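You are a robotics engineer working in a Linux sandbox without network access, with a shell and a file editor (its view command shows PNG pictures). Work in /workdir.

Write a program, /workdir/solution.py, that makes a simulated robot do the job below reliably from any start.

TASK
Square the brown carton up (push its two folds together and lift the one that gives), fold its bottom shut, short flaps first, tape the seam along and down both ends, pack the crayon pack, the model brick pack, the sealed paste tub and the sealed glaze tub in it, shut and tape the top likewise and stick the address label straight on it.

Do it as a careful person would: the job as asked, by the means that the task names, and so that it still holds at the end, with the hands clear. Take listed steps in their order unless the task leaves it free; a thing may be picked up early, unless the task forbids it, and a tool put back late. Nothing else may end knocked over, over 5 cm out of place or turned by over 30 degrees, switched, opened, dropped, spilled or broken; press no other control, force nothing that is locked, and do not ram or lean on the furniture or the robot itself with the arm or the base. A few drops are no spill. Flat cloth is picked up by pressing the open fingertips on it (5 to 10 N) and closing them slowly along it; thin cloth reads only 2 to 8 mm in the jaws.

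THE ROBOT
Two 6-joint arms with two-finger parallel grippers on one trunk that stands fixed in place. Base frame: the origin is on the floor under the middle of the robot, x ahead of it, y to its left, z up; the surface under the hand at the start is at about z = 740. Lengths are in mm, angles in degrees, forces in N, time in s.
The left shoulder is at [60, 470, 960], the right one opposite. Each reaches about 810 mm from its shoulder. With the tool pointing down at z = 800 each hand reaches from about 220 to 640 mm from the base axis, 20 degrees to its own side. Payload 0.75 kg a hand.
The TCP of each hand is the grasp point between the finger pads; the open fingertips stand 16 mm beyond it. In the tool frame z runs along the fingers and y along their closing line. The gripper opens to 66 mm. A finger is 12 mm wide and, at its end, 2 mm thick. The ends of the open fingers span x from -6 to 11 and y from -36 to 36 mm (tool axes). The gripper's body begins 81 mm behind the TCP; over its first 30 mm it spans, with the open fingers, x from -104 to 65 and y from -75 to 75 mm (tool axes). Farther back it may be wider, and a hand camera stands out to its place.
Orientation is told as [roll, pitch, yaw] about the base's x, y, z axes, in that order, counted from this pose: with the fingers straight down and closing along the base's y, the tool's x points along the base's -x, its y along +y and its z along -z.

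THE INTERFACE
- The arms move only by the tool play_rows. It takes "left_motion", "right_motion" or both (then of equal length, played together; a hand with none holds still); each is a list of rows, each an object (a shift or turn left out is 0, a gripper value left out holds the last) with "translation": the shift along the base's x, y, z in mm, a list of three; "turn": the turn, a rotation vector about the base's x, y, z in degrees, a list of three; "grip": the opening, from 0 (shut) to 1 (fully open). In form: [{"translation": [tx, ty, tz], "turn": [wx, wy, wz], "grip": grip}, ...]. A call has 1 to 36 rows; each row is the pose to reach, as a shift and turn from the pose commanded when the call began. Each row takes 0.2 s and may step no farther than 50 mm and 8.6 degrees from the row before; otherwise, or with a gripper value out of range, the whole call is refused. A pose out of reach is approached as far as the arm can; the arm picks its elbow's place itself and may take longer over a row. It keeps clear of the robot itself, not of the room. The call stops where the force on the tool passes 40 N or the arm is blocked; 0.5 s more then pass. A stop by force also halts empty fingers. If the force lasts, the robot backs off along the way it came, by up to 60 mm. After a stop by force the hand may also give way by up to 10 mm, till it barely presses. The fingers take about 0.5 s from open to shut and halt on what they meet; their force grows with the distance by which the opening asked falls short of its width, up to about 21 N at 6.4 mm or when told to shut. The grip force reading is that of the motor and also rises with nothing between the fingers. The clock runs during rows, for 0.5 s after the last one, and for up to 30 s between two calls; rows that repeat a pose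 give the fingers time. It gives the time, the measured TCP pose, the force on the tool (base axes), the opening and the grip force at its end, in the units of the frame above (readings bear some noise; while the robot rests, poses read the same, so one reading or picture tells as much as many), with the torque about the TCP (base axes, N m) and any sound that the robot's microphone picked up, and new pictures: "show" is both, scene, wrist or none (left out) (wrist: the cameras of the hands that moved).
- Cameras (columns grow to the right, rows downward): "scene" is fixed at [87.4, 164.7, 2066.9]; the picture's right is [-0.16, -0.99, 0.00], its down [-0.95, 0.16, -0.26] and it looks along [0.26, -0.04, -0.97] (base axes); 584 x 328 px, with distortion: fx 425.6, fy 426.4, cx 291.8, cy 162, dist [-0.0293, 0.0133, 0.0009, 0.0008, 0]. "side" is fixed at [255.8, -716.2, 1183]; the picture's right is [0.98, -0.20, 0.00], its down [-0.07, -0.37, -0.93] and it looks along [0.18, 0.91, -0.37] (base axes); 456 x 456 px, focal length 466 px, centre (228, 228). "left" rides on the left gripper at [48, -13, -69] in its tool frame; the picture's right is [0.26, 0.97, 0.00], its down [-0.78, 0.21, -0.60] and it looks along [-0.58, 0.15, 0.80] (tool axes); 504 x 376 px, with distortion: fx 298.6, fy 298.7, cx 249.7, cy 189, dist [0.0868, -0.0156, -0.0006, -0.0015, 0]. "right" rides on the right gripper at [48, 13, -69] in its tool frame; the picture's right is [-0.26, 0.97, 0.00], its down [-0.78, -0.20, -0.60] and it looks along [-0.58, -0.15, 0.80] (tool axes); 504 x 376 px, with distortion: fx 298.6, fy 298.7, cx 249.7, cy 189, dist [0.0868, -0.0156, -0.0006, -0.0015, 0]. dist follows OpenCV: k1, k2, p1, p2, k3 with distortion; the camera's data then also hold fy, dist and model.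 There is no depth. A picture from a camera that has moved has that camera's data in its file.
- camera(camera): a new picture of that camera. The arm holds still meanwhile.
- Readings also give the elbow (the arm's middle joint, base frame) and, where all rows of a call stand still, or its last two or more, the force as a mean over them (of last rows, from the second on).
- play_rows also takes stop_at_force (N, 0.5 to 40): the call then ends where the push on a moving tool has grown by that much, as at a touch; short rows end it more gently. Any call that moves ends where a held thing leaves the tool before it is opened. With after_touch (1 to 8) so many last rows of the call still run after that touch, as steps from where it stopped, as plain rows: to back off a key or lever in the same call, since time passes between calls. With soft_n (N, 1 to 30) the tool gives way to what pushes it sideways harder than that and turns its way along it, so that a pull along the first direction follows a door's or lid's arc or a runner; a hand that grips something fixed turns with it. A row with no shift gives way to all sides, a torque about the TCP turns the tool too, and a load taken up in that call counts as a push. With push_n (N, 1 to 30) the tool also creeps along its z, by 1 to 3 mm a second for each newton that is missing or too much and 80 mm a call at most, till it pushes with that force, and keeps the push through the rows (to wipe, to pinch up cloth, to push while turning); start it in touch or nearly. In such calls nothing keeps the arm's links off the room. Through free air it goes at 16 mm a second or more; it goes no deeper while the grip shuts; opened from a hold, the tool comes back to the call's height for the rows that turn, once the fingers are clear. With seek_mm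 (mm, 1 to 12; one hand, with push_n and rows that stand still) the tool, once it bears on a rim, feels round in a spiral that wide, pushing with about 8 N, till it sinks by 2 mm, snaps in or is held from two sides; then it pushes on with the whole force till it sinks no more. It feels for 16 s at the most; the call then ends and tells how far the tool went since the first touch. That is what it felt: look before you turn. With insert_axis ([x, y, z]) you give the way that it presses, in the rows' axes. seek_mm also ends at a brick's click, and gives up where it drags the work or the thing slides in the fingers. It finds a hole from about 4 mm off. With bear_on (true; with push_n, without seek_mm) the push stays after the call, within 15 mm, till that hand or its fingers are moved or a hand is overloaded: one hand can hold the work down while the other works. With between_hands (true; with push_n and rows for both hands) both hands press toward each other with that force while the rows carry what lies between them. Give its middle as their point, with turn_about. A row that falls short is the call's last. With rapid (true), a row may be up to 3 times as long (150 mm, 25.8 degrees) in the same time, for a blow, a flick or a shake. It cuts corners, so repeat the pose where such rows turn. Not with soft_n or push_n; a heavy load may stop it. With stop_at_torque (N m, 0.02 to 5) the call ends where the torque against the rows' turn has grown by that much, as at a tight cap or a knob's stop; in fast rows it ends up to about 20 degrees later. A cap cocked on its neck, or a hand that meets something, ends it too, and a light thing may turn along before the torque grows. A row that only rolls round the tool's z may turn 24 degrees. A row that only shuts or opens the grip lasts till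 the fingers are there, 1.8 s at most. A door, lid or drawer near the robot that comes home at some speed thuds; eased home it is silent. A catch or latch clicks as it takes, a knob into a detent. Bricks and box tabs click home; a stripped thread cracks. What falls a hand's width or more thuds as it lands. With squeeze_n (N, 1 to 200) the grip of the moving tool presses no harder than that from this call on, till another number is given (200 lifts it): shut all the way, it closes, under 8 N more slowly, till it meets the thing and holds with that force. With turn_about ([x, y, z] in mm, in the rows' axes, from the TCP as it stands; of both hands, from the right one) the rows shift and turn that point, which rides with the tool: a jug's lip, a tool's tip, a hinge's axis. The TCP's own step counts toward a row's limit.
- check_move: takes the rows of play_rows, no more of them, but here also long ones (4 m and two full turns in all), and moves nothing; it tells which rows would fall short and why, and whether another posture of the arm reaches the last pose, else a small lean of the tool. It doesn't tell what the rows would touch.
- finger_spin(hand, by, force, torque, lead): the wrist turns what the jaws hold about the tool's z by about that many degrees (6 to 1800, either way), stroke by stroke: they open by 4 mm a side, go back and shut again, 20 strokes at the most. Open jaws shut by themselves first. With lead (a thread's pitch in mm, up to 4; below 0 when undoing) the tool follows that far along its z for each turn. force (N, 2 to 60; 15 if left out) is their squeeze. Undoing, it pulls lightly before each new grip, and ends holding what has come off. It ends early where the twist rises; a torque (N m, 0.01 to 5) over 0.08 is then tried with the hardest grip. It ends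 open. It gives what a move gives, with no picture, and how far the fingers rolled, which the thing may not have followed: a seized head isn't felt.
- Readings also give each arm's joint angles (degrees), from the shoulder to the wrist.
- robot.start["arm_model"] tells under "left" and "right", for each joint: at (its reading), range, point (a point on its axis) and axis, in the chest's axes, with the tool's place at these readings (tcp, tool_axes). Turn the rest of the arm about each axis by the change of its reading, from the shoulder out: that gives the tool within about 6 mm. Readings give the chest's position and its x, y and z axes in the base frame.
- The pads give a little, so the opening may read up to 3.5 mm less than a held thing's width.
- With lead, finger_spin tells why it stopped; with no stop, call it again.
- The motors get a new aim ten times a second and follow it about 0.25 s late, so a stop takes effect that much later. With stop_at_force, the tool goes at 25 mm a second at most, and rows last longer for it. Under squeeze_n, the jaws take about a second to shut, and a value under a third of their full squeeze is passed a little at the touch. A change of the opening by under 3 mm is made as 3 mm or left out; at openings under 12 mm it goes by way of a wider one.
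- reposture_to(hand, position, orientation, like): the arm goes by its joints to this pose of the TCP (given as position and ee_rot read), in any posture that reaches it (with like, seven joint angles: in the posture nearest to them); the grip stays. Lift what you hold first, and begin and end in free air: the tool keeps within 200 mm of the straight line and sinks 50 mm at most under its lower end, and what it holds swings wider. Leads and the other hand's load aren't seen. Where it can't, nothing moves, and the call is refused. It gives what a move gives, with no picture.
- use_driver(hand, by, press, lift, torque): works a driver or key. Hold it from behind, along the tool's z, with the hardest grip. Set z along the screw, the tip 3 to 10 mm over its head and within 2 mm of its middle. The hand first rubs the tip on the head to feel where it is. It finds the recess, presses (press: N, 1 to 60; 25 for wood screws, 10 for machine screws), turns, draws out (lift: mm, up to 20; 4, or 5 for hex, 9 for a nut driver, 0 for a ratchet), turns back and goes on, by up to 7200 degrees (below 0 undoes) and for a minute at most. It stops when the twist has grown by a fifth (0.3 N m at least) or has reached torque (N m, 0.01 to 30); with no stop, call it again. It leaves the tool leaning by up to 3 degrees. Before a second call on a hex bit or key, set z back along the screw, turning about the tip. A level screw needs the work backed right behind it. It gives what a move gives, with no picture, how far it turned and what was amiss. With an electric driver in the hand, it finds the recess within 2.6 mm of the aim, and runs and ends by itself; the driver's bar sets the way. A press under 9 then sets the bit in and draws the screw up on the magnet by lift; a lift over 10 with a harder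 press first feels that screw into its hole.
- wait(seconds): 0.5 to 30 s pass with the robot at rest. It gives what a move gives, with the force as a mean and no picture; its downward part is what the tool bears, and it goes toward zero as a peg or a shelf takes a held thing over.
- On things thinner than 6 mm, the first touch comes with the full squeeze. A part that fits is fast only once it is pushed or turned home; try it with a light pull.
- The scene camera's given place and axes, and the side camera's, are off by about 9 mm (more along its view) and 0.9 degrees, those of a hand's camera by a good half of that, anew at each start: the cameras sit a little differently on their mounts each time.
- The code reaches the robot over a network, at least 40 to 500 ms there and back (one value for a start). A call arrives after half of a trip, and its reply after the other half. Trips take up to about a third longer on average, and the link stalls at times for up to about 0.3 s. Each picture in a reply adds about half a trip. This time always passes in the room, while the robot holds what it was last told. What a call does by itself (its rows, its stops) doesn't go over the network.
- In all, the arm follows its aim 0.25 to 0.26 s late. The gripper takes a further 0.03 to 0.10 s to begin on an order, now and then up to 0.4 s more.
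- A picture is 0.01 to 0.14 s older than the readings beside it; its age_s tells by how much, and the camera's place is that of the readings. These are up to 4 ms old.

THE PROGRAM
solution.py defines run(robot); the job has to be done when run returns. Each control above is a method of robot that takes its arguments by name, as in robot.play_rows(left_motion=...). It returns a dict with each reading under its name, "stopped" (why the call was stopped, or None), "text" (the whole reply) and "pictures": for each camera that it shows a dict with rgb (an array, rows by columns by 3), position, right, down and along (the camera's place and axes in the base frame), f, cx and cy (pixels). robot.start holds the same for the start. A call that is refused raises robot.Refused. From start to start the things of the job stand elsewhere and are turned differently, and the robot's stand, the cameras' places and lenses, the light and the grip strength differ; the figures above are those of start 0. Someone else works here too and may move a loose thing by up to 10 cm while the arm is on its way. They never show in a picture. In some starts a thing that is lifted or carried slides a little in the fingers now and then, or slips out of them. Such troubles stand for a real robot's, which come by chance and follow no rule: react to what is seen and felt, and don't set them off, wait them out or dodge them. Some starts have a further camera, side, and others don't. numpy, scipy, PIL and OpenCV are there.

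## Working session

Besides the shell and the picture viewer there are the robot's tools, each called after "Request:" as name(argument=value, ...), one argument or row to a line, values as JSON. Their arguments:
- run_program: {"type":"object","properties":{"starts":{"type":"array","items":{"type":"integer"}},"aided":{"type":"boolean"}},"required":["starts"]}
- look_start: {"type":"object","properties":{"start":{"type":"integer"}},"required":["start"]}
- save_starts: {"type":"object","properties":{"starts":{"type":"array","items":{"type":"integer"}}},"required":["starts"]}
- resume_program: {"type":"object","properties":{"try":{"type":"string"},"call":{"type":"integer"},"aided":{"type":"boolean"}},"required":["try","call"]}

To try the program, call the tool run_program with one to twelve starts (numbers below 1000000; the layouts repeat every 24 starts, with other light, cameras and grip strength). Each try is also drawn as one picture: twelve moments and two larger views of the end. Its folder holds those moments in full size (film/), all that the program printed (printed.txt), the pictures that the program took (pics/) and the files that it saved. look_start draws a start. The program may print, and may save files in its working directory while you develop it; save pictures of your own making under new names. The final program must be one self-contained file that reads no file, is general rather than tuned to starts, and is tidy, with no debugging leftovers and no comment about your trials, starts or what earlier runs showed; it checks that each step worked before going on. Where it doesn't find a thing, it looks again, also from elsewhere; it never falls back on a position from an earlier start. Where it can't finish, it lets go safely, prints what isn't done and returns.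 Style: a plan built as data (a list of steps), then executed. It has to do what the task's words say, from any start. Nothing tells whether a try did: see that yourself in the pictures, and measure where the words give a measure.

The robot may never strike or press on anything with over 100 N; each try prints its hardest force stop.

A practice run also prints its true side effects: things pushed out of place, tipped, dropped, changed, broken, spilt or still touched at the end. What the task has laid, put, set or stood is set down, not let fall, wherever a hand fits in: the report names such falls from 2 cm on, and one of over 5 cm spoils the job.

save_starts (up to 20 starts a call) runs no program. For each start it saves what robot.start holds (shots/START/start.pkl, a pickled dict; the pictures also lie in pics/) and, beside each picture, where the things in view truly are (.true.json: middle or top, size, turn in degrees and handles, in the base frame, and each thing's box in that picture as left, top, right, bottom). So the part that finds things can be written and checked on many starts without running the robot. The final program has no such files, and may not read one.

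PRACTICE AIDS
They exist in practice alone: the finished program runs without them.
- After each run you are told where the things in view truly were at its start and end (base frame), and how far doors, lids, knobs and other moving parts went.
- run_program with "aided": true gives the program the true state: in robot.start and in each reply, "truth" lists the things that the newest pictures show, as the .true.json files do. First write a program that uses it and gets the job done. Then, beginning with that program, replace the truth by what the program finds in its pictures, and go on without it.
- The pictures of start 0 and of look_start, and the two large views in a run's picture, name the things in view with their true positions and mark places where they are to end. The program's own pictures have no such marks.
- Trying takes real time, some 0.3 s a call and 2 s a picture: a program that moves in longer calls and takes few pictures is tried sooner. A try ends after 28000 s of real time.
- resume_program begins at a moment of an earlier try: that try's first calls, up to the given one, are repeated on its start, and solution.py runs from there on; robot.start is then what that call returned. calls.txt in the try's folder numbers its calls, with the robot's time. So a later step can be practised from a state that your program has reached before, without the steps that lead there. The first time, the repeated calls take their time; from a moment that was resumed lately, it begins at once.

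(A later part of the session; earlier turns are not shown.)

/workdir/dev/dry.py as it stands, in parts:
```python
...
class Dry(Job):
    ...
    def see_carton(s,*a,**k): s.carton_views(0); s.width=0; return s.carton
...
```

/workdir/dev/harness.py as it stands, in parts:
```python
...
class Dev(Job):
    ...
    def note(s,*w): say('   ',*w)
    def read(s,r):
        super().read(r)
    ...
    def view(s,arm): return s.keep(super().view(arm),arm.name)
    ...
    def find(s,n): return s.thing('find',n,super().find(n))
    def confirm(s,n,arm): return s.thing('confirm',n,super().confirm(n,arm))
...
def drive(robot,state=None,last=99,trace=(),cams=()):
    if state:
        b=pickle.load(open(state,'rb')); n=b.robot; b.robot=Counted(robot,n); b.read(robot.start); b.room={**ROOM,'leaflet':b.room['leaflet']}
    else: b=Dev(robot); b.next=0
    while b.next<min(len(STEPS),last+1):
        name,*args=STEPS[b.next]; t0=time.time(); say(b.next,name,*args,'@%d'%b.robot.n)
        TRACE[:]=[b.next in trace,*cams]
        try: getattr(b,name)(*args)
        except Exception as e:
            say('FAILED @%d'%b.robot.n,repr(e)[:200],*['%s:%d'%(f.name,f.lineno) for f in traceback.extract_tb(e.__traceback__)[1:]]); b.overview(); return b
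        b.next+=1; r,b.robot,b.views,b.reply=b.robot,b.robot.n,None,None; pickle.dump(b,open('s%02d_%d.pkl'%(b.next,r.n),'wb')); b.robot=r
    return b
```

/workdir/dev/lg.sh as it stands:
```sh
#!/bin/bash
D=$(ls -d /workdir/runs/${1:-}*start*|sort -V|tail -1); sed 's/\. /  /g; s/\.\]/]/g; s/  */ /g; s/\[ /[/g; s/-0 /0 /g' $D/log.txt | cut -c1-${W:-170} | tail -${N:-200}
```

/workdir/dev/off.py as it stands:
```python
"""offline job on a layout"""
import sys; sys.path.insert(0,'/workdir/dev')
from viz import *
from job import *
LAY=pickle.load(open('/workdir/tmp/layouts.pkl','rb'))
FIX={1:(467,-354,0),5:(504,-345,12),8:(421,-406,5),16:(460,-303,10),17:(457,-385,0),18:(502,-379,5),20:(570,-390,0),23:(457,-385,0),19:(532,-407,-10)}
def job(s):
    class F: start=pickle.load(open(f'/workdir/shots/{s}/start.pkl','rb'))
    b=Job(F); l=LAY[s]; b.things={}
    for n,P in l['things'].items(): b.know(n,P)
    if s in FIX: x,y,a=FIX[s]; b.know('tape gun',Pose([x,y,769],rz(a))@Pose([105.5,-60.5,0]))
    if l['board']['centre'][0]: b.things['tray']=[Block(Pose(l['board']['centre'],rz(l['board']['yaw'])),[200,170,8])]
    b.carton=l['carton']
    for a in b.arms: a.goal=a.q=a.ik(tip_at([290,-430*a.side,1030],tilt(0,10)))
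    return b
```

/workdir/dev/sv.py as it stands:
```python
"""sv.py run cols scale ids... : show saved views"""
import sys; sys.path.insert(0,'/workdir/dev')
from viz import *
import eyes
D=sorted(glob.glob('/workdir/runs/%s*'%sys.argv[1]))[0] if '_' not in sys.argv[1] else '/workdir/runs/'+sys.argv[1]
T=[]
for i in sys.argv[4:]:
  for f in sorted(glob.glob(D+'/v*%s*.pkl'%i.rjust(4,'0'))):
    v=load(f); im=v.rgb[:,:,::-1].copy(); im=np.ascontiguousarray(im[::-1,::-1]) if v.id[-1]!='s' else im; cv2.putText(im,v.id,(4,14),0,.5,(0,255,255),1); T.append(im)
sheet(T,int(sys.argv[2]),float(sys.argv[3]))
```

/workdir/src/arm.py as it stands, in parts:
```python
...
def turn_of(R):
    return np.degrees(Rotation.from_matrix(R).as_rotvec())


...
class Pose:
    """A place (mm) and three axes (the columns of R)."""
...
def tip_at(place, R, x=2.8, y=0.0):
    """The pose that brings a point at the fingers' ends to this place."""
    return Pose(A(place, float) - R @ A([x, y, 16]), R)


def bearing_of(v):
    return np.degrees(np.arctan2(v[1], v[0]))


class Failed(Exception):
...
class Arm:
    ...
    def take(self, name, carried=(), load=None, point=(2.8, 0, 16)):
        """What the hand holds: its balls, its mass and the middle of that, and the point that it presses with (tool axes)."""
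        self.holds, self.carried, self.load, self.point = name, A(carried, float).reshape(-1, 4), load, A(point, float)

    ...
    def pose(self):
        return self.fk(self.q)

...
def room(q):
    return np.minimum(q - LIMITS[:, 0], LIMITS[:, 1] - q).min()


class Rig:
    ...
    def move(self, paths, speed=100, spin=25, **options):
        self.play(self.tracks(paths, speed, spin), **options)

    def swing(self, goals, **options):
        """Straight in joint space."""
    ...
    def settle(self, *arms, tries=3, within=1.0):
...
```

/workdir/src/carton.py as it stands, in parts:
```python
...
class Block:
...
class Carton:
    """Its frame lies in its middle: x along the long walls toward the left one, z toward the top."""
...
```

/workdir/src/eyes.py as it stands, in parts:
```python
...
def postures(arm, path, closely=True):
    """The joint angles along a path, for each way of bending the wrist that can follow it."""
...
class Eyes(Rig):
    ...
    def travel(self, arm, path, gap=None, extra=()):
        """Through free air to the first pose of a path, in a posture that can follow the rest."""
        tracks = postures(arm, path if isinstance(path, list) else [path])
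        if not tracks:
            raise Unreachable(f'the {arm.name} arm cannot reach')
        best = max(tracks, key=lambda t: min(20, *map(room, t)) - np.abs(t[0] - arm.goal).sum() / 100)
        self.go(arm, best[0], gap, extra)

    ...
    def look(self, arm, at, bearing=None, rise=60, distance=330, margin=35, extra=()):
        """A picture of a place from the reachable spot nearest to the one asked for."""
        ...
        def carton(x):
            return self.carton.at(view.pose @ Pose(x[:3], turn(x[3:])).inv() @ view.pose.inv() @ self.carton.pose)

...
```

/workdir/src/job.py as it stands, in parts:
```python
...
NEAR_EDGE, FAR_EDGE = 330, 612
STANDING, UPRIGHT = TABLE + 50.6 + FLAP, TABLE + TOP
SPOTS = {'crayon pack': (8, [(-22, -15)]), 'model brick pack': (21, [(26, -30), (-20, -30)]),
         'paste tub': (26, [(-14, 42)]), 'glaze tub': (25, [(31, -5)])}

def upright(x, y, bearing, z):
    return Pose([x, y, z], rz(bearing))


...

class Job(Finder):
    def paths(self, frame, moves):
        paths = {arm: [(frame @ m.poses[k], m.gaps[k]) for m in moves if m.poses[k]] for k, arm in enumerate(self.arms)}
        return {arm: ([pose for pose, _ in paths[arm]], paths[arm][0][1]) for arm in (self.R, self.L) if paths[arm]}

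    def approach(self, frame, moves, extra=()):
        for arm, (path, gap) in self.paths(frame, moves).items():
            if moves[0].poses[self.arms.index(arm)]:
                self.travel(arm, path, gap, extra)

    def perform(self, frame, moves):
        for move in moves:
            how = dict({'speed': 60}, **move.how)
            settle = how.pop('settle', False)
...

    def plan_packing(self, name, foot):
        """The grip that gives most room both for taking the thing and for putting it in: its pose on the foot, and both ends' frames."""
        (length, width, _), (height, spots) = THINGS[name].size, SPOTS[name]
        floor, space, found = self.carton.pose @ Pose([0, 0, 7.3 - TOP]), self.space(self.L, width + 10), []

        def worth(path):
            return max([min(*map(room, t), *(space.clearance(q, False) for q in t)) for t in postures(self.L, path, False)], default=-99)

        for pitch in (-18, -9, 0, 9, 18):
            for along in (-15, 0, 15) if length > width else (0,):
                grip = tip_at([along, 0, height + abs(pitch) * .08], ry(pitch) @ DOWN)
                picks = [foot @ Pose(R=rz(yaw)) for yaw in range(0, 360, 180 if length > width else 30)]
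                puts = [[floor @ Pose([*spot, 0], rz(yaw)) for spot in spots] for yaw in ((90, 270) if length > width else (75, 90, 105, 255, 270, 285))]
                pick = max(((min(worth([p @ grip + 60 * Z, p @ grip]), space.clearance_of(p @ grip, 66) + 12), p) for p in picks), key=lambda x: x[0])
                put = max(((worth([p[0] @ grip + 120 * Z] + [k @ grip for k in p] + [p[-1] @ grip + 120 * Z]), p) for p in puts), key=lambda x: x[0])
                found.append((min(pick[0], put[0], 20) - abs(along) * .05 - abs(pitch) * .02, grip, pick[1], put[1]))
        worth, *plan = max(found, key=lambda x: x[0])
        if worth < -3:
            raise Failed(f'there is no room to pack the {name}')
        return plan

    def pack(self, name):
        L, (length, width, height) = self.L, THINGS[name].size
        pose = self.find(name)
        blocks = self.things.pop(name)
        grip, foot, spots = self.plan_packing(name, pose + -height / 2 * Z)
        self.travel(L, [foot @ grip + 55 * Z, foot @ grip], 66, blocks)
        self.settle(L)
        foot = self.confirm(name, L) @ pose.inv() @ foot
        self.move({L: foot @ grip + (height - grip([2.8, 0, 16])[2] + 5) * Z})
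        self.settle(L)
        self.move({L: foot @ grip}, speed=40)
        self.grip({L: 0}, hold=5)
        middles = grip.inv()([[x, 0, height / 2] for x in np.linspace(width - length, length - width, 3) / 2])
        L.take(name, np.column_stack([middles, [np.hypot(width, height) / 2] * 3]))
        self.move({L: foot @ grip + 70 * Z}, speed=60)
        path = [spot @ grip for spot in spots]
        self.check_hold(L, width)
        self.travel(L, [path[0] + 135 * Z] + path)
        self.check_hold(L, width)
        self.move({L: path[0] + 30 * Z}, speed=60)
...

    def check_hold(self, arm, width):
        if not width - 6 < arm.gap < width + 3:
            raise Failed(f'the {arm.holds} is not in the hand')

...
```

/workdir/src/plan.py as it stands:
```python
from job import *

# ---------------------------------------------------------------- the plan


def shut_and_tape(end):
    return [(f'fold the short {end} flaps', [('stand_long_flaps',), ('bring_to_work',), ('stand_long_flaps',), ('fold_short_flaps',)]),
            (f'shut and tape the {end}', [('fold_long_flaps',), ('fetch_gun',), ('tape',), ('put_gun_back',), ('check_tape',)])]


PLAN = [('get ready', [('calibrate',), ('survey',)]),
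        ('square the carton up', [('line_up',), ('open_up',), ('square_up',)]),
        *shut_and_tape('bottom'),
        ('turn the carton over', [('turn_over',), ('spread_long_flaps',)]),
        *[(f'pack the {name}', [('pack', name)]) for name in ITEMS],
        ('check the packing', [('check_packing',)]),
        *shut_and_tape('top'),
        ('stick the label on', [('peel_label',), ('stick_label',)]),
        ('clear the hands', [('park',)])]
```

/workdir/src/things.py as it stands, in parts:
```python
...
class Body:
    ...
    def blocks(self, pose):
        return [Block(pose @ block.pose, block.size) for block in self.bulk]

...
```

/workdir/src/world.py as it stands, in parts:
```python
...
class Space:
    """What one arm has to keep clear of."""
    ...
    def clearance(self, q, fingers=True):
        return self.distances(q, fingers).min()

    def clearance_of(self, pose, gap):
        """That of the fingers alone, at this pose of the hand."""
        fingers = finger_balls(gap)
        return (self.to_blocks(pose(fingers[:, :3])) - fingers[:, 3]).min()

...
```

View /workdir/m.png

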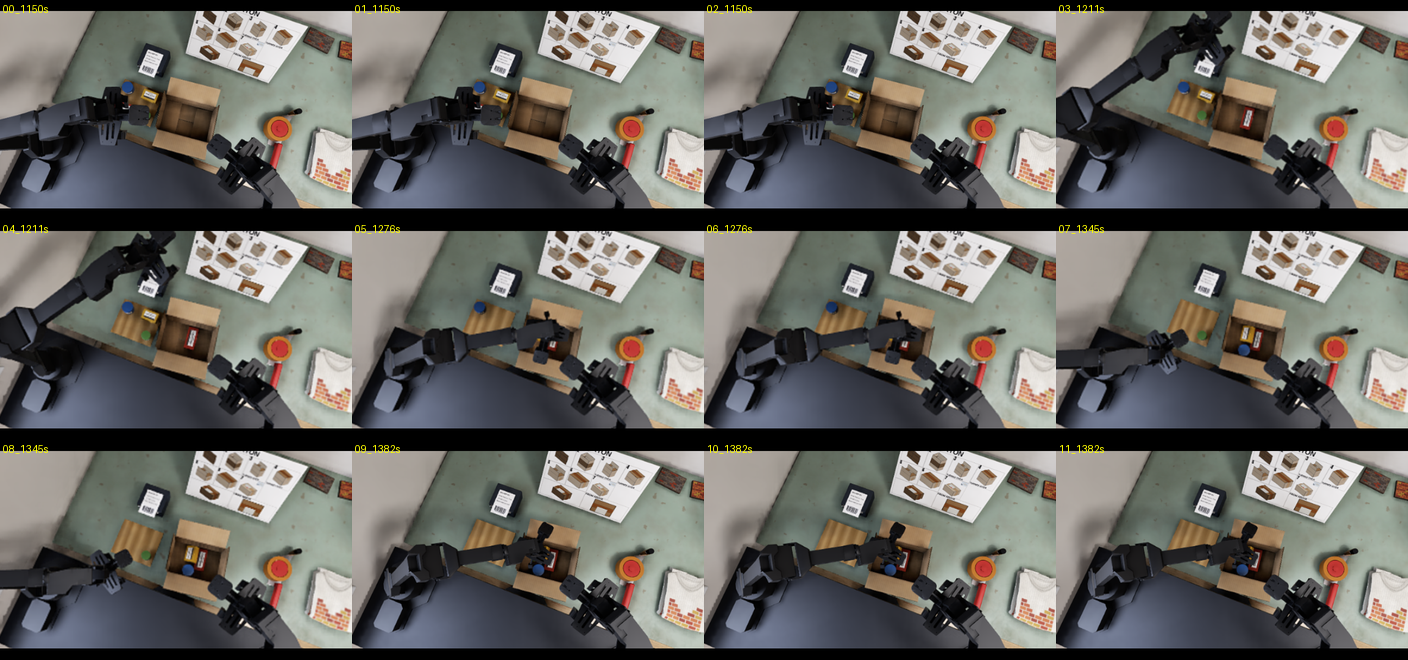

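```bash
cd /workdir; cat > tmp/a3.py <<'E'
import sys; sys.path.insert(0,'/workdir/dev')
from off import *
b=job(22); c=Carton(upright(358,-5,95,UPRIGHT)); c.flaps.update({(w,'bottom'):90 for w in WALLS}); c.set(LONG,-62); c.set(SHORT,1); b.carton=c
floor=c.pose@Pose([0,0,7.3-TOP]); L=b.L
bl=[k for n,k in c.blocks().items() if not(isinstance(n,tuple) and n[1]=='bottom')]
def best(name,s,n,yaws,h,pitches,alongs,placed=()):
    w=THINGS[name].size[1]; sp=Space(L,bl+list(placed)+[ROOM['bench']],None,w+8); out=[]
    for p in pitches:
        for al in alongs:
            g=tip_at([al,0,h],ry(p)@DOWN)@Pose([0,0,10])
            for y in yaws:
                P=floor@Pose([s,n,0],rz(y))@g
                for t in postures(L,[P+130*Z,P+60*Z,P],False):
                    out.append((round(min(min(map(room,t)),min(sp.clearance(q) for q in t))),round(min(map(room,t))),p,al,y,t[0,2].round()))
    return sorted(out,reverse=True)[:4]
for s in (-82,-76,76,84):
  for n in (0,-15,15):
    print('tub',s,n,best('paste tub' if s<0 else 'glaze tub',s,n,range(0,360,15),35 if s<0 else 33.5,(0,10,18,25,32),(0,)))
for s in (-28,-24,-20):
  for n in (0,-18,18): print('crayon',s,n,best('crayon pack',s,n,(90,270),18,(-18,-9,0,9,18),(-15,0,15)))
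for s in (24,28,32):
  for n in (0,-25,25): print('brick',s,n,best('model brick pack',s,n,(90,270),31,(-18,-9,0,9,18),(-15,0,15)))
for s in (60,68): print('brick along',s,best('model brick pack',s,0,(0,180),31,(-25,-18,-9,0,9,18,25),(-15,0,15)))
E
python3 tmp/a3.py | sed 's/np.float64//g; s/[(]\([0-9.]*\)[)]/\1/g'
```

```text
tub -82 0 [(11, 19, 32, 0, 0, 61.0), (11, 14, 32, 0, 0, 61.0), (4, 16, 25, 0, 0, 50.0), (4, 8, 25, 0, 0, 50.0)]
tub -82 -15 [(10, 11, 32, 0, 15, 63.0), (4, 4, 32, 0, 15, 63.0), (2, 8, 25, 0, 15, 51.0), (0, 2, 25, 0, 30, 52.0)]
tub -82 15 [(10, 16, 32, 0, 345, 57.0), (10, 16, 32, 0, 345, 57.0), (2, 14, 25, 0, 345, 47.0), (2, 13, 25, 0, 345, 47.0)]
tub -76 0 [(11, 20, 32, 0, 0, 64.0), (11, 15, 32, 0, 0, 64.0), (10, 17, 25, 0, 0, 53.0), (8, 8, 25, 0, 0, 53.0)]
tub -76 -15 [(10, 12, 32, 0, 15, 65.0), (8, 9, 25, 0, 15, 54.0), (4, 4, 32, 0, 15, 65.0), (1, 2, 25, 0, 30, 54.0)]
tub -76 15 [(10, 18, 32, 0, 345, 59.0), (10, 18, 32, 0, 345, 59.0), (8, 15, 25, 0, 345, 50.0), (8, 13, 25, 0, 345, 50.0)]
tub 76 0 [(10, 11, 25, 0, 180, 39.0), (8, 14, 25, 0, 165, 47.0), (8, 8, 25, 0, 195, 32.0), (4, 8, 32, 0, 165, 37.0)]
tub 76 -15 [(8, 13, 25, 0, 165, 43.0), (6, 6, 32, 0, 165, 32.0), (4, 9, 25, 0, 180, 33.0), (0, 17, 25, 0, 150, 53.0)]
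tub 76 15 [(8, 10, 25, 0, 195, 38.0), (4, 13, 25, 0, 180, 43.0), (2, 4, 32, 0, 180, 29.0), (0, 10, 25, 0, 210, 36.0)]
tub 84 0 [(5, 5, 32, 0, 180, 30.0), (4, 10, 32, 0, 165, 43.0), (2, 13, 25, 0, 180, 44.0), (0, 16, 25, 0, 165, 51.0)]
tub 84 -15 [(9, 9, 32, 0, 165, 38.0), (2, 11, 25, 0, 180, 39.0), (0, 14, 25, 0, 165, 48.0), (0, 1, 25, 0, 165, 48.0)]
tub 84 15 [(2, 14, 25, 0, 180, 48.0), (2, 8, 32, 0, 180, 36.0), (0, 12, 25, 0, 195, 43.0), (-2, 12, 25, 0, 210, 41.0)]
crayon -28 0 [(5, 9, -9, 15, 270, 32.0), (3, 3, -9, 15, 270, 32.0), (2, 7, 0, 0, 270, 21.0), (2, 7, 0, 0, 90, 25.0)]
crayon -28 -18 [(5, 10, -18, 15, 270, 38.0), (5, 10, -18, 15, 270, 38.0), (5, 9, -9, 0, 270, 31.0), (5, 6, -9, 15, 270, 21.0)]
crayon -28 18 [(5, 7, -9, 15, 90, 27.0), (4, 7, 0, 15, 270, 24.0), (3, 3, -9, 15, 90, 27.0), (1, 8, 0, -15, 90, 27.0)]
crayon -24 0 [(9, 10, -9, 15, 270, 35.0), (6, 6, -9, 15, 90, 18.0), (3, 3, -9, 15, 270, 35.0), (2, 9, 0, 0, 90, 30.0)]
crayon -24 -18 [(9, 11, -18, 15, 270, 41.0), (9, 11, -18, 15, 270, 41.0), (9, 10, -9, 0, 270, 34.0), (6, 8, -9, 15, 270, 27.0)]
crayon -24 18 [(6, 9, -9, 15, 90, 31.0), (6, 6, -9, 0, 90, 22.0), (4, 8, 0, 15, 270, 29.0), (3, 3, -9, 15, 90, 31.0)]
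crayon -20 0 [(11, 11, -9, 15, 270, 38.0), (7, 7, -9, 15, 90, 25.0), (3, 3, -9, 15, 270, 38.0), (3, 3, -9, 15, 90, 25.0)]
crayon -20 -18 [(12, 12, -18, 15, 270, 44.0), (12, 12, -18, 15, 270, 44.0), (11, 11, -9, 0, 270, 37.0), (6, 9, -9, 15, 270, 31.0)]
crayon -20 18 [(8, 8, -9, 0, 90, 27.0), (6, 10, -9, 15, 90, 35.0), (4, 9, 0, 15, 270, 33.0), (3, 3, -9, 15, 90, 35.0)]
brick 24 0 [(8, 22, 0, -15, 270, 58.0), (8, 22, -9, 15, 270, 59.0), (8, 21, 0, 0, 90, 56.0), (8, 20, 0, 0, 270, 55.0)]
brick 24 -25 [(8, 23, -18, 0, 270, 64.0), (8, 22, -9, -15, 270, 60.0), (8, 22, -18, 15, 270, 61.0), (8, 21, -9, 0, 270, 57.0)]
brick 24 25 [(8, 22, 0, -15, 90, 58.0), (8, 21, 9, -15, 270, 57.0), (8, 21, 0, 15, 270, 57.0), (8, 21, -9, 15, 90, 58.0)]
brick 28 0 [(4, 23, 0, 15, 90, 61.0), (4, 22, 0, 0, 90, 58.0), (4, 22, 0, -15, 270, 60.0), (4, 22, -9, 15, 270, 61.0)]
brick 28 -25 [(4, 23, -9, -15, 270, 62.0), (4, 23, -18, 0, 270, 65.0), (4, 22, 9, 0, 90, 60.0), (4, 22, -18, 15, 270, 63.0)]
brick 28 25 [(4, 22, 0, 15, 270, 59.0), (4, 22, 0, -15, 90, 60.0), (4, 22, -9, 15, 90, 60.0), (4, 21, 9, -15, 270, 59.0)]
brick 32 0 [(0, 25, -18, 15, 270, 68.0), (0, 24, 9, -15, 90, 63.0), (0, 24, 0, 15, 90, 63.0), (0, 24, -9, 0, 270, 65.0)]
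brick 32 -25 [(0, 24, -9, -15, 270, 63.0), (0, 24, -18, 0, 270, 67.0), (0, 23, 9, 0, 90, 61.0), (0, 23, -18, 15, 270, 64.0)]
brick 32 25 [(0, 24, 0, 0, 270, 63.0), (0, 24, 0, 0, 90, 64.0), (0, 23, 0, 15, 270, 60.0), (0, 23, 0, -15, 90, 62.0)]
brick along 60 [(14, 18, 9, 15, 180, 50.0), (13, 13, 18, 0, 180, 42.0), (10, 10, 25, -15, 180, 38.0), (9, 9, 18, 15, 180, 31.0)]
brick along 68 [(11, 11, 18, 15, 180, 38.0), (8, 8, 25, 0, 180, 33.0), (6, 19, 9, 15, 180, 54.0), (6, 15, 18, 0, 180, 47.0)]
```

```bash
cd /workdir; python3 - <<'E'
p='src/job.py'; s=open(p).read()
a=s.index("SPOTS = {"); b=s.index("def upright")
s=s[:a]+"""# The height at which each thing is gripped, and its places in the carton: along, across, and turned by.
SPOTS = {'crayon pack': (18, [(-23, -20, 90)]), 'model brick pack': (30, [(66, -8, 0), (27, -30, 90)]),
         'paste tub': (35, [(-78, 0, 0)]), 'glaze tub': (33, [(16, 49, 0)])}


"""+s[b:]
a=s.index("    def plan_packing"); b=s.index("    def check_hold")
s=s[:a]+'''    def plan_packing(self, name, foot):
        """The grip that leaves most room for taking the thing and putting it in: that room, its pose on the foot, and the foot at both ends."""
        (length, width, _), (height, spots) = THINGS[name].size, SPOTS[name]
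        turns = [Pose(R=rz(yaw)) for yaw in range(0, 360, 180 if length > width else 15)]
        packed = [block for other, pose in self.packed.items() for block in THINGS[other].blocks(self.carton.pose @ pose)]
        space, inside, found = self.space(self.L, width + 10), Space(self.L, packed + [self.carton.blocks()[wall] for wall in WALLS]), []

        def worth(hand, *heights):
            return max([min(*map(room, t), *(space.clearance(q, False) for q in t)) for t in postures(self.L, [hand + z * Z for z in heights], False)], default=-99)

        for pitch in (-18, -9, 0, 9, 18) if length > width else (-18, -9, 0, 9, 18, 26, 32):
            for along in (-15, 0, 15) if length > width else (0,):
                grip = tip_at([along, 0, height], ry(pitch) @ DOWN) @ Pose([0, 0, 10])
                picks = [(min(worth(pose @ grip, 60, 0), space.clearance_of(pose @ grip, 66) + 12), pose) for pose in (foot @ t for t in turns)]
                puts = [(min(worth(hand, 130, 60, 0), inside.clearance_of(hand, width + 8) + 8) - 3 * k, pose) for k, (*place, yaw) in enumerate(spots)
                        for pose in (Pose([*place, FLOOR], rz(yaw)) @ t for t in turns) for hand in [self.carton.pose @ pose @ grip]]
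                pick, put = (max(choices, key=lambda choice: choice[0]) for choices in (picks, puts))
                found.append((min(pick[0], put[0], 12) - abs(along) * .05 - abs(pitch) * .03, grip, pick[1], put[1]))
        return max(found, key=lambda choice: choice[0])

    def pack(self, name):
        L, (length, width, height) = self.L, THINGS[name].size
        middle, pose = Pose(height / 2 * Z), self.find(name)
        blocks = self.things.pop(name)
        worth, grip, foot, spot = self.plan_packing(name, pose @ middle.inv())
        self.note('packing', worth, turn_of(grip.R @ DOWN), grip.p, spot.p, bearing_of(spot.R[:, 0]))
        if worth < -3:
            raise Failed(f'there is no room to pack the {name}')
        self.travel(L, [foot @ grip + 55 * Z, foot @ grip], 66, blocks)
        self.settle(L)
        foot = self.confirm(name, L) @ pose.inv() @ foot
        self.move({L: foot @ grip + (height - grip([2.8, 0, 16])[2] + 5) * Z})
        self.settle(L)
        self.move({L: foot @ grip}, speed=40)
        self.grip({L: 0}, hold=5)
        middles = grip.inv()([[x, 0, height / 2] for x in np.linspace(width - length, length - width, 3) / 2])
        L.take(name, np.column_stack([middles, [np.hypot(width, height) / 2] * 3]), (.1, middles[1]))
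        self.move({L: foot @ grip + 70 * Z}, speed=60)
        self.check_hold(L, width)
        hand = self.carton.pose @ spot @ grip
        self.travel(L, [hand + 135 * Z, hand])
        self.check_hold(L, width)
        self.view(L)
        self.move({L: hand + 45 * Z}, speed=60)
        self.settle(L)
        self.move({L: hand + -Z}, speed=30)
        L.take(None)
        self.grip({L: width + 8})
        self.move({L: hand + 135 * Z}, speed=60)
        self.packed[name] = spot @ middle
        self.look(L, self.carton.pose.p, rise=88, distance=300)
        self.see_carton()

'''+s[b:]
s=s.replace("STANDING, UPRIGHT = TABLE + 50.6 + FLAP, TABLE + TOP","STANDING, UPRIGHT, FLOOR = TABLE + 50.6 + FLAP, TABLE + TOP, 2 * BOARD - TOP")
s=s.replace("""class Job(Finder):
""","""class Job(Finder):
    def __init__(self, robot):
        super().__init__(robot)
        self.packed, self.grip_on_gun = {}, None

""")
open(p,'w').write(s)
p='dev/harness.py'; s=open(p).read()
s=s.replace("b.room={**ROOM,'leaflet':b.room['leaflet']}","b.room={**ROOM,'leaflet':b.room['leaflet']}; b.__dict__={**Dev(robot).__dict__,**b.__dict__}")
open(p,'w').write(s)
E
python3 dev/dry.py 22
```

```text
22 33s 606 [483. -11.  -1.] 9 | [483. -11.   0.] 9 | [424. -46.] 12 | [ 411. -134.  113.] 7 | fold_long_flaps:3 l246 arm | [363.  -2.  95.] 6 | stand_long_flaps:-3 l221 arm | [ 412. -127.  114.] 6
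```

Request:
resume_program(
  try="079_start22",
  call=622,
  aided=true,
)

```text
start 22: the program ran to its end; ended at 1802 s after 367 calls; force stops 0; side effects: none; picture: runs/082_start22/film.png
truly, at the start (base frame, mm): crayon pack middle [305.0, 290.0, 758.0], turned -90.0 degrees; brown carton inside top [350.0, -10.0, 818.0], turned -90.0 degrees; model brick pack middle [395.0, 200.0, 765.0], turned -90.0 degrees; sealed paste tub middle [395.0, 310.0, 768.0], turned -90.0 degrees; sealed glaze tub middle [305.0, 182.0, 767.0], turned -90.0 degrees; address label middle [529.0, 245.0, 815.0], turned -90.0 degrees; label feeder middle [555.0, 245.0, 777.0], turned -90.0 degrees; brown carton left bottom flap middle [310.0, 25.0, 748.0], turned to 0.0 degrees (shut 90.0, open 0.0); brown carton front bottom flap middle [306.0, -10.0, 742.0], turned to 0.0 degrees (shut 90.0, open 0.0); brown carton left wall middle [395.0, 25.0, 748.0], turned to 2.0 degrees (shut 90.0, open 0.0); order parts board middle [350.0, 250.0, 744.0], turned -90.0 degrees; brown carton back wall middle [395.0, -160.0, 751.0], turned to 178.0 degrees (shut 90.0, open 0.0); brown carton back bottom flap middle [306.0, -160.0, 751.0], turned to 0.0 degrees (shut 90.0, open 0.0); brown carton left top flap middle [480.0, 25.0, 748.0], turned to 0.0 degrees (shut 90.0, open 0.0); brown carton front top flap middle [484.0, -10.0, 742.0], turned to 0.0 degrees (shut 90.0, open 0.0); brown carton right bottom flap middle [310.0, -195.0, 744.0], turned to -0.0 degrees (shut 90.0, open 0.0)
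truly, at the end (base frame, mm): brown carton middle [480.0, -83.0, 792.0], turned -65.0 degrees; crayon pack middle [437.0, -125.0, 756.0], turned -154.0 degrees; brown carton inside top [410.0, -115.0, 748.0], turned -65.0 degrees; model brick pack middle [389.0, -52.0, 764.0], turned 114.0 degrees; sealed paste tub middle [440.0, -183.0, 767.0], turned -37.0 degrees; sealed glaze tub middle [360.0, -125.0, 762.0], turned 142.0 degrees; address label middle [529.0, 245.0, 815.0], turned -90.0 degrees; brown carton back top flap middle [336.0, -153.0, 881.0], turned to -9.1 degrees (shut 90.0, open 0.0); brown carton left top flap middle [381.0, -49.0, 843.0], turned to 84.1 degrees (shut 90.0, open 0.0); brown carton right top flap middle [440.0, -185.0, 846.0], turned to 79.9 degrees (shut 90.0, open 0.0); brown carton front top flap middle [484.0, -81.0, 881.0], turned to -7.9 degrees (shut 90.0, open 0.0); brown carton back wall middle [342.0, -151.0, 792.0], turned to 91.7 degrees (shut 90.0, open 0.0); brown carton left wall middle [364.0, -15.0, 792.0], turned to 88.3 degrees (shut 90.0, open 0.0); brown carton right wall middle [457.0, -219.0, 792.0], turned to 88.3 degrees (shut 90.0, open 0.0); brown carton back bottom flap middle [376.0, -135.0, 742.0], turned to 90.0 degrees (shut 90.0, open 0.0); brown carton left bottom flap middle [381.0, -50.0, 745.0], turned to 89.7 degrees (shut 90.0, open 0.0)
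truly, parts that move: brown carton left bottom flap turns from 90 (shut) to 0 (open) degrees: 0 at the start, 0 to 89.8 on the way, 89.7 at the end; brown carton front bottom flap turns from 90 (shut) to 0 (open) degrees: 0 at the start, 0 to 90 on the way, 90 at the end; brown carton left wall turns from 90 (shut) to 0 (open) degrees: 2 at the start, 2 to 88.3 on the way, 88.3 at the end; brown carton back wall turns from 90 (shut) to 0 (open) degrees: 178 at the start, 91.7 to 178 on the way, 91.7 at the end; brown carton back bottom flap turns from 90 (shut) to 0 (open) degrees: 0 at the start, 0 to 90.1 on the way, 90 at the end; brown carton left top flap turns from 90 (shut) to 0 (open) degrees: 0 at the start, 0 to 139 on the way, 84.1 at the end; brown carton front top flap turns from 90 (shut) to 0 (open) degrees: 0 at the start, -73.4 to 23.3 on the way, -7.9 at the end; brown carton right bottom flap turns from 90 (shut) to 0 (open) degrees: -0 at the start, -0 to 90.8 on the way, 89.7 at the end
```

```bash
cd /workdir; dev/lg.sh
```

```text
16 pack crayon pack @622
 find crayon pack 628 [317 281 758] err [-1 -0.4 0 0.2]
 packing 8.67 [0 -9 0] [1.8 0 24.4] [-23 -20 -45.7] -90.0
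 confirm crayon pack 632 [318 281 758] err [0.3 -0.5 0 1.1]
 carton 0658l [356 -3 792] 95 open 89 [1 2 -64 -68] share 0.68/730 err [-0.9 -0.5 0 0 0 0 ] 0 [1 1 -64 -67]
17 pack model brick pack @662
 find model brick pack 668 [405 190 765] err [-1 -0.1 0 -0.1]
 packing 9.82 [0 18 0] [19.5 0 34.8] [66 -8 -45.7] 180.0
 confirm model brick pack 672 [406 190 765] err [0.2 -0.1 0 0.6]
 carton 0698l [356 -2 792] 95 open 88 [1 2 -64 -68] share 0.66/711 err [-1 -0.2 0 0 0 0 ] 0 [1 1 -64 -67]
18 pack paste tub @702
 find paste tub 708 [407 300 768] err [-1 0.1 0 0.3]
 packing 9.37 [0 32 0] [5.6 0 38.6] [-78 0 -45.7] 0.00
 confirm paste tub 711 [407 300 768] err [-0.5 0.4 0 0.2]
 carton 0736l [356 -3 792] 95 open 89 [1 2 -64 -68] share 0.66/702 err [-0.8 -0.3 0.1 0 0 0 ] 0 [1 1 -64 -67]
19 pack glaze tub @740
 find glaze tub 746 [314 173 767] err [-1.4 -0.1 0 -0.1]
 packing 11.5 [0 -18 0] [0.8 0 39.6] [16 49 -45.7] 90.0
 confirm glaze tub 752 [313 173 767] err [-2.3 -0.1 0 0.1]
 carton 0777l [357 -3 792] 95 open 89 [1 2 -64 -68] share 0.64/686 err [-0.4 -0.2 0.1 0 0 0 ] 0 [1 1 -64 -67]
20 check_packing @781
 carton 0784l [356 -3 792] 95 open 88 [1 2 -64 -68] share 0.64/684 err [-0.7 -0.3 0.1 0 0 0 ] 0 [1 1 -64 -67]
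21 stand_long_flaps @791
 carton 0817l [365 1 792] 92 open 88 [1 2 4 -7] share 0.74/653 err [-0.3 -0.8 0.1 0 0 0 ] 0 [1 1 4 -7]
 carton 0847l [365 1 792] 92 open 88 [1 2 -10 -8] share 0.65/541 err [-0.5 -0.4 0.3 -0.1 0 0 ] 0 [1 1 -9 -8]
22 bring_to_work @852
 carton 0869l [411 -124 792] 116 open 88 [1 2 -10 -8] share 0.61/483 err [-0.7 0 0.1 -0.3 0 -0.1] 0 [1 1 -9 -8]
23 stand_long_flaps @874
24 fold_short_flaps @874
 carton 0900l [412 -125 792] 114 open 88 [67 61 -10 -8] share 0.71/610 err [-0.7 0.4 0.2 -0.2 0 0.1] 0 [66 61 -9 -8]
 carton 0928l [412 -124 792] 114 open 88 [84 81 -10 -8] share 0.72/625 err [-0.4 0.3 0.3 -0.2 0 0 ] 0 [84 79 -9 -8]
 STOP 946 stopped in row 3 (left hand): the held thing left the tool; the commanded pose is now the measured one
 carton 0958l [413 -125 792] 114 open 88 [85 81 -10 -8] share 0.70/606 err [-0.6 0.4 0.2 -0.1 0 0 ] 0 [84 80 -9 -8]
 carton 0983l [415 -127 792] 114 open 88 [85 81 -10 -8] share 0.72/622 err [-0.5 0 0.2 -0.1 0 0 ] 0 [84 80 -9 -8]
FAILED @988 Failed('the short flaps do not stay down') fold_short_flaps:241
```

```bash
cd /workdir; cat > tmp/a3.py <<'E'
import sys; sys.path.insert(0,'/workdir/dev')
from off import *
b=job(22); c=Carton(upright(360,-4,95,UPRIGHT)); c.flaps.update({(w,'bottom'):90 for w in WALLS}); c.set(LONG,-62); c.set(SHORT,1); b.carton=c
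floor=c.pose@Pose([0,0,FLOOR]); L=b.L
bl=[k for n,k in c.blocks().items() if not(isinstance(n,tuple) and n[1]=='bottom')]
def blocks(name,s,n,y):
    l,w,h=THINGS[name].size; P=floor@Pose([s,n,h/2],rz(y))
    return [Block(P,[l,w,h])] if l>w else [Block(P@Pose(R=rz(a)),[w*.966,w*.26,h]) for a in range(0,180,30)]
def best(name,s,n,yaw,h,placed):
    l,w,_=THINGS[name].size; sp=Space(L,bl+[ROOM['bench']],None,w+8); ins=Space(L,placed+bl); out=[]
    for p in (-18,-9,0,9,18):
        for al in ((-32,-24,-15,0,15,24,32) if l>90 else (-15,0,15) if l>w else (0,)):
            g=tip_at([al,0,h],ry(p)@DOWN)@Pose([0,0,10])
            for y in range(yaw,360,180 if l>w else 10):
                P=floor@Pose([s,n,0],rz(y))@g; f=ins.clearance_of(P,w+6)
                for t in postures(L,[P+130*Z,P+60*Z,P],False):
                    r,cl=min(map(room,t)),min(sp.clearance(q,False) for q in t)
                    out.append((round(min(r,cl,f+3)),round(r),round(cl),round(f),p,al,y))
    return sorted(out,reverse=True)[:3]
for lay in ([(-55,0,0),(27,-34,90),(26,36,0),(-27,49,0)],[(55,0,0),(-25,-34,90),(-25,37,0),(28,49,0)],[(55,0,0),(-25,34,90),(-25,-37,0),(28,-49,0)],[(-55,0,0),(27,34,90),(26,-36,0),(-27,-49,0)],
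   [(55,0,0),(-24,-34,90),(-22,38,0),(29,-49,0)]):
    placed=[]; print(lay)
    for name,(s,n,y),h in zip(ITEMS,lay,(20,30,35,33)):
        print('  ',name[:5],best(name,s,n,y,h,placed)); placed+=blocks(name,s,n,y)
E
python3 tmp/a3.py
```

```text
[(-55, 0, 0), (27, -34, 90), (26, 36, 0), (-27, 49, 0)]
   crayo [(11, 13, 11, 18, 9, 15, 0), (10, 15, 10, 18, 9, 24, 0), (9, 21, 9, 18, -18, -32, 180)]
   model [(5, 22, 5, 8, -18, 0, 270), (5, 22, 5, 3, -9, -15, 270), (5, 21, 5, 17, -18, 15, 270)]
   paste [(14, 14, 20, 14, -18, 0, 70), (13, 19, 13, 13, 9, 0, 250), (12, 16, 12, 17, -18, 0, 80)]
   glaze [(3, 12, 19, 0, -18, 0, 110), (3, 12, 19, 0, -18, 0, 110), (2, 15, 4, -1, 18, 0, 300)]
[(55, 0, 0), (-25, -34, 90), (-25, 37, 0), (28, 49, 0)]
   crayo [(12, 20, 12, 18, 0, 24, 180), (12, 19, 12, 18, 0, 32, 180), (11, 15, 11, 18, 9, 15, 180)]
   model [(7, 12, 7, 8, -18, 0, 270), (7, 12, 7, 8, -18, 0, 270), (7, 10, 7, 17, -18, 15, 270)]
   paste [(12, 13, 12, 12, 9, 0, 290), (11, 14, 28, 8, -18, 0, 120), (11, 13, 28, 8, -18, 0, 120)]
   glaze [(2, 16, 18, -1, -18, 0, 70), (2, 13, 4, -1, 18, 0, 240), (2, 5, 18, -1, -18, 0, 70)]
[(55, 0, 0), (-25, 34, 90), (-25, -37, 0), (28, -49, 0)]
   crayo [(12, 20, 12, 18, 0, 24, 180), (12, 19, 12, 18, 0, 32, 180), (11, 15, 11, 18, 9, 15, 180)]
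   model [(7, 11, 7, 10, -9, 15, 90), (7, 9, 7, 7, 9, 0, 270), (7, 9, 7, 7, -9, 0, 90)]
   paste [(16, 16, 21, 15, -18, 0, 250), (13, 14, 13, 18, -18, 0, 260), (12, 12, 12, 12, 9, 0, 70)]
   glaze [(2, 17, 18, -1, -18, 0, 290), (2, 15, 4, -1, 18, 0, 120), (2, 13, 18, -1, -18, 0, 290)]
[(-55, 0, 0), (27, 34, 90), (26, -36, 0), (-27, -49, 0)]
   crayo [(11, 13, 11, 18, 9, 15, 0), (10, 15, 10, 18, 9, 24, 0), (9, 21, 9, 18, -18, -32, 180)]
   model [(5, 22, 5, 10, -9, 15, 90), (5, 21, 5, 8, -9, 0, 90), (5, 20, 5, 7, 9, 0, 270)]
   paste [(17, 18, 20, 14, -18, 0, 290), (13, 18, 13, 13, 9, 0, 110), (13, 13, 20, 14, -18, 0, 290)]
   glaze [(3, 14, 19, 0, -18, 0, 250), (3, 8, 19, 0, -18, 0, 250), (2, 17, 4, -1, 18, 0, 60)]
[(55, 0, 0), (-24, -34, 90), (-22, 38, 0), (29, -49, 0)]
   crayo [(12, 20, 12, 18, 0, 24, 180), (12, 19, 12, 18, 0, 32, 180), (11, 15, 11, 18, 9, 15, 180)]
   model [(8, 12, 8, 8, -18, 0, 270), (8, 12, 8, 8, -18, 0, 270), (8, 10, 8, 17, -18, 15, 270)]
   paste [(13, 13, 13, 13, -9, 0, 100), (12, 14, 12, 11, 9, 0, 290), (12, 12, 24, 14, -18, 0, 110)]
   glaze [(2, 22, 3, -1, -18, 0, 270), (2, 20, 9, -1, -18, 0, 280), (2, 20, 3, -1, 9, 0, 90)]
```

```bash
cd /workdir; python3 - <<'E'
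p='src/job.py'; s=open(p).read()
a=s.index("# The height at which"); b=s.index("def upright")
s=s[:a]+"""# The height at which each thing is gripped, and its place in the carton: along, across, and turned by.
# The tall ones stand in the middle, clear of the short flaps' swing.
SPOTS = {'crayon pack': (20, 55, 5, 0), 'model brick pack': (30, -25, -31, 90), 'paste tub': (36, -25, 41, 0), 'glaze tub': (35, 32, -47, 0)}


"""+s[b:]
s=s.replace("(length, width, _), (height, spots) = THINGS[name].size, SPOTS[name]","(length, width, _), (height, *place, yaw) = THINGS[name].size, SPOTS[name]")
s=s.replace("rz(yaw)) for yaw in range(0, 360, 180 if length > width else 15)]","rz(a)) for a in range(0, 360, 180 if length > width else 15)]")
s=s.replace("""        for pitch in (-18, -9, 0, 9, 18) if length > width else (-18, -9, 0, 9, 18, 26, 32):
            for along in (-15, 0, 15) if length > width else (0,):
""","""        for pitch in (-24, -18, -9, 0, 9, 18):
            for along in np.unique(np.linspace(width - length, length - width, 5) / 2):
""")
s=s.replace("""inside.clearance_of(hand, width + 8) + 8) - 3 * k, pose) for k, (*place, yaw) in enumerate(spots)
""","""inside.clearance_of(hand, width) + 6), pose)
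""")
s=s.replace("self.grip({L: width + 8})","self.grip({L: width + 6})")
open(p,'w').write(s)
E
python3 dev/dry.py 22; python3 dev/sv.py 082 4 .7 0643 0644 0645 0646 0683 0684 0685 0722 0723 0724 0761 0762 0763 0764 0654 0655 0773 0774; ls runs/082_start22/v* | sed 's/.*\/v//; s/.pkl//' | tr '\n' ' '
```

```text
22 34s 604 [483. -11.  -1.] 9 | [483. -11.   0.] 9 | [424. -46.] 12 | [ 411. -134.  113.] 7 | fold_long_flaps:3 l246 arm | [363.  -2.  95.] 6 | stand_long_flaps:-3 l221 arm | [ 412. -127.  114.] 6
0625l 0628l 0632l 0644l 0655l 0658l 0661r 0662s 0665l 0668l 0672l 0684l 0695l 0698l 0701r 0702s 0705l 0708l 0711l 0722l 0733l 0736l 0739r 0740s 0743l 0746l 0752l 0762l 0774l 0777l 0780r 0781s 0784l 0787r 0788s 0791l 0817l 0821r 0822s 0847l 0851r 0852s 0869l 0873r 0874s 0900l 0904r 0905s 0928l 0932r 0933s 0958l 0962r 0963s 0983l 0987r 0988s 0989s 
```

View /workdir/m.png

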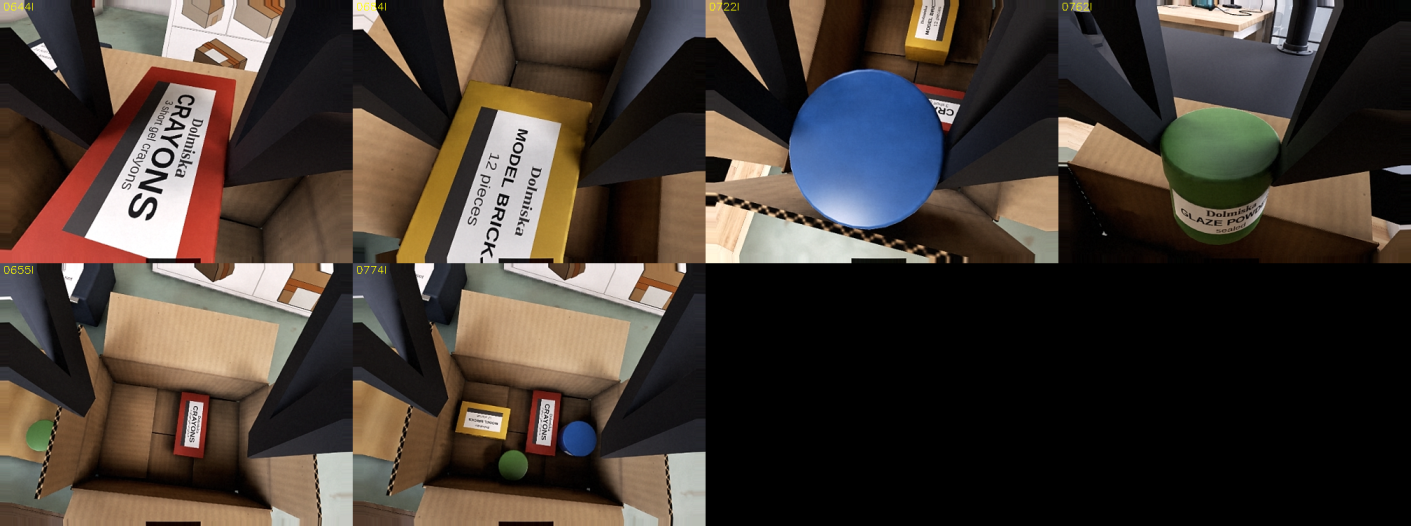

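Request:
resume_program(
  try="079_start22",
  call=622,
  aided=true,
)

```text
start 22: the program ran to its end; ended at 1935 s after 436 calls; force stops 1, the hardest at 40 N; side effects: tape gun is still touched; picture: runs/083_start22/film.png
truly, at the start (base frame, mm): crayon pack middle [305.0, 290.0, 758.0], turned -90.0 degrees; brown carton inside top [350.0, -10.0, 818.0], turned -90.0 degrees; model brick pack middle [395.0, 200.0, 765.0], turned -90.0 degrees; sealed paste tub middle [395.0, 310.0, 768.0], turned -90.0 degrees; sealed glaze tub middle [305.0, 182.0, 767.0], turned -90.0 degrees; address label middle [529.0, 245.0, 815.0], turned -90.0 degrees; label feeder middle [555.0, 245.0, 777.0], turned -90.0 degrees; brown carton left bottom flap middle [310.0, 25.0, 748.0], turned to 0.0 degrees (shut 90.0, open 0.0); brown carton front bottom flap middle [306.0, -10.0, 742.0], turned to 0.0 degrees (shut 90.0, open 0.0); brown carton left wall middle [395.0, 25.0, 748.0], turned to 2.0 degrees (shut 90.0, open 0.0); order parts board middle [350.0, 250.0, 744.0], turned -90.0 degrees; brown carton back wall middle [395.0, -160.0, 751.0], turned to 178.0 degrees (shut 90.0, open 0.0); brown carton back bottom flap middle [306.0, -160.0, 751.0], turned to 0.0 degrees (shut 90.0, open 0.0); brown carton left top flap middle [480.0, 25.0, 748.0], turned to 0.0 degrees (shut 90.0, open 0.0); brown carton front top flap middle [484.0, -10.0, 742.0], turned to 0.0 degrees (shut 90.0, open 0.0); brown carton right bottom flap middle [310.0, -195.0, 744.0], turned to -0.0 degrees (shut 90.0, open 0.0)
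truly, at the end (base frame, mm): brown carton middle [492.0, -90.0, 792.0], turned -70.0 degrees; brown carton inside top [420.0, -116.0, 748.0], turned -70.0 degrees; model brick pack middle [457.0, -127.0, 763.0], turned 20.0 degrees; address label middle [529.0, 245.0, 815.0], turned -90.0 degrees; brown carton front top flap middle [457.0, -103.0, 843.0], turned to 90.4 degrees (shut 90.0, open 0.0); brown carton left top flap middle [396.0, -49.0, 837.0], turned to 92.7 degrees (shut 90.0, open 0.0); red tape gun middle [328.0, 119.0, 898.0], turned -71.0 degrees; brown carton left wall middle [382.0, -13.0, 792.0], turned to 88.4 degrees (shut 90.0, open 0.0); brown carton back top flap middle [386.0, -134.0, 843.0], turned to 90.0 degrees (shut 90.0, open 0.0); brown carton right top flap middle [446.0, -188.0, 837.0], turned to 93.4 degrees (shut 90.0, open 0.0); brown carton back wall middle [350.0, -147.0, 792.0], turned to 91.6 degrees (shut 90.0, open 0.0); brown carton back bottom flap middle [386.0, -134.0, 742.0], turned to 90.0 degrees (shut 90.0, open 0.0); order parts board middle [350.0, 250.0, 744.0], turned -90.0 degrees; brown carton right wall middle [460.0, -223.0, 792.0], turned to 88.4 degrees (shut 90.0, open 0.0); label feeder middle [555.0, 245.0, 777.0], turned -90.0 degrees; carton leaflet middle [755.0, -85.0, 873.0], turned -90.0 degrees
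truly, parts that move: brown carton left bottom flap turns from 90 (shut) to 0 (open) degrees: 0 at the start, 0 to 89.8 on the way, 89.7 at the end; brown carton front bottom flap turns from 90 (shut) to 0 (open) degrees: 0 at the start, 0 to 90 on the way, 90 at the end; brown carton left wall turns from 90 (shut) to 0 (open) degrees: 2 at the start, 2 to 88.4 on the way, 88.4 at the end; brown carton back wall turns from 90 (shut) to 0 (open) degrees: 178 at the start, 91.6 to 178 on the way, 91.6 at the end; brown carton back bottom flap turns from 90 (shut) to 0 (open) degrees: 0 at the start, 0 to 90.1 on the way, 90 at the end; brown carton left top flap turns from 90 (shut) to 0 (open) degrees: 0 at the start, 0 to 149 on the way, 92.7 at the end; brown carton front top flap turns from 90 (shut) to 0 (open) degrees: 0 at the start, -74.4 to 90.5 on the way, 90.4 at the end; brown carton right bottom flap turns from 90 (shut) to 0 (open) degrees: -0 at the start, -0 to 90.8 on the way, 89.7 at the end
```

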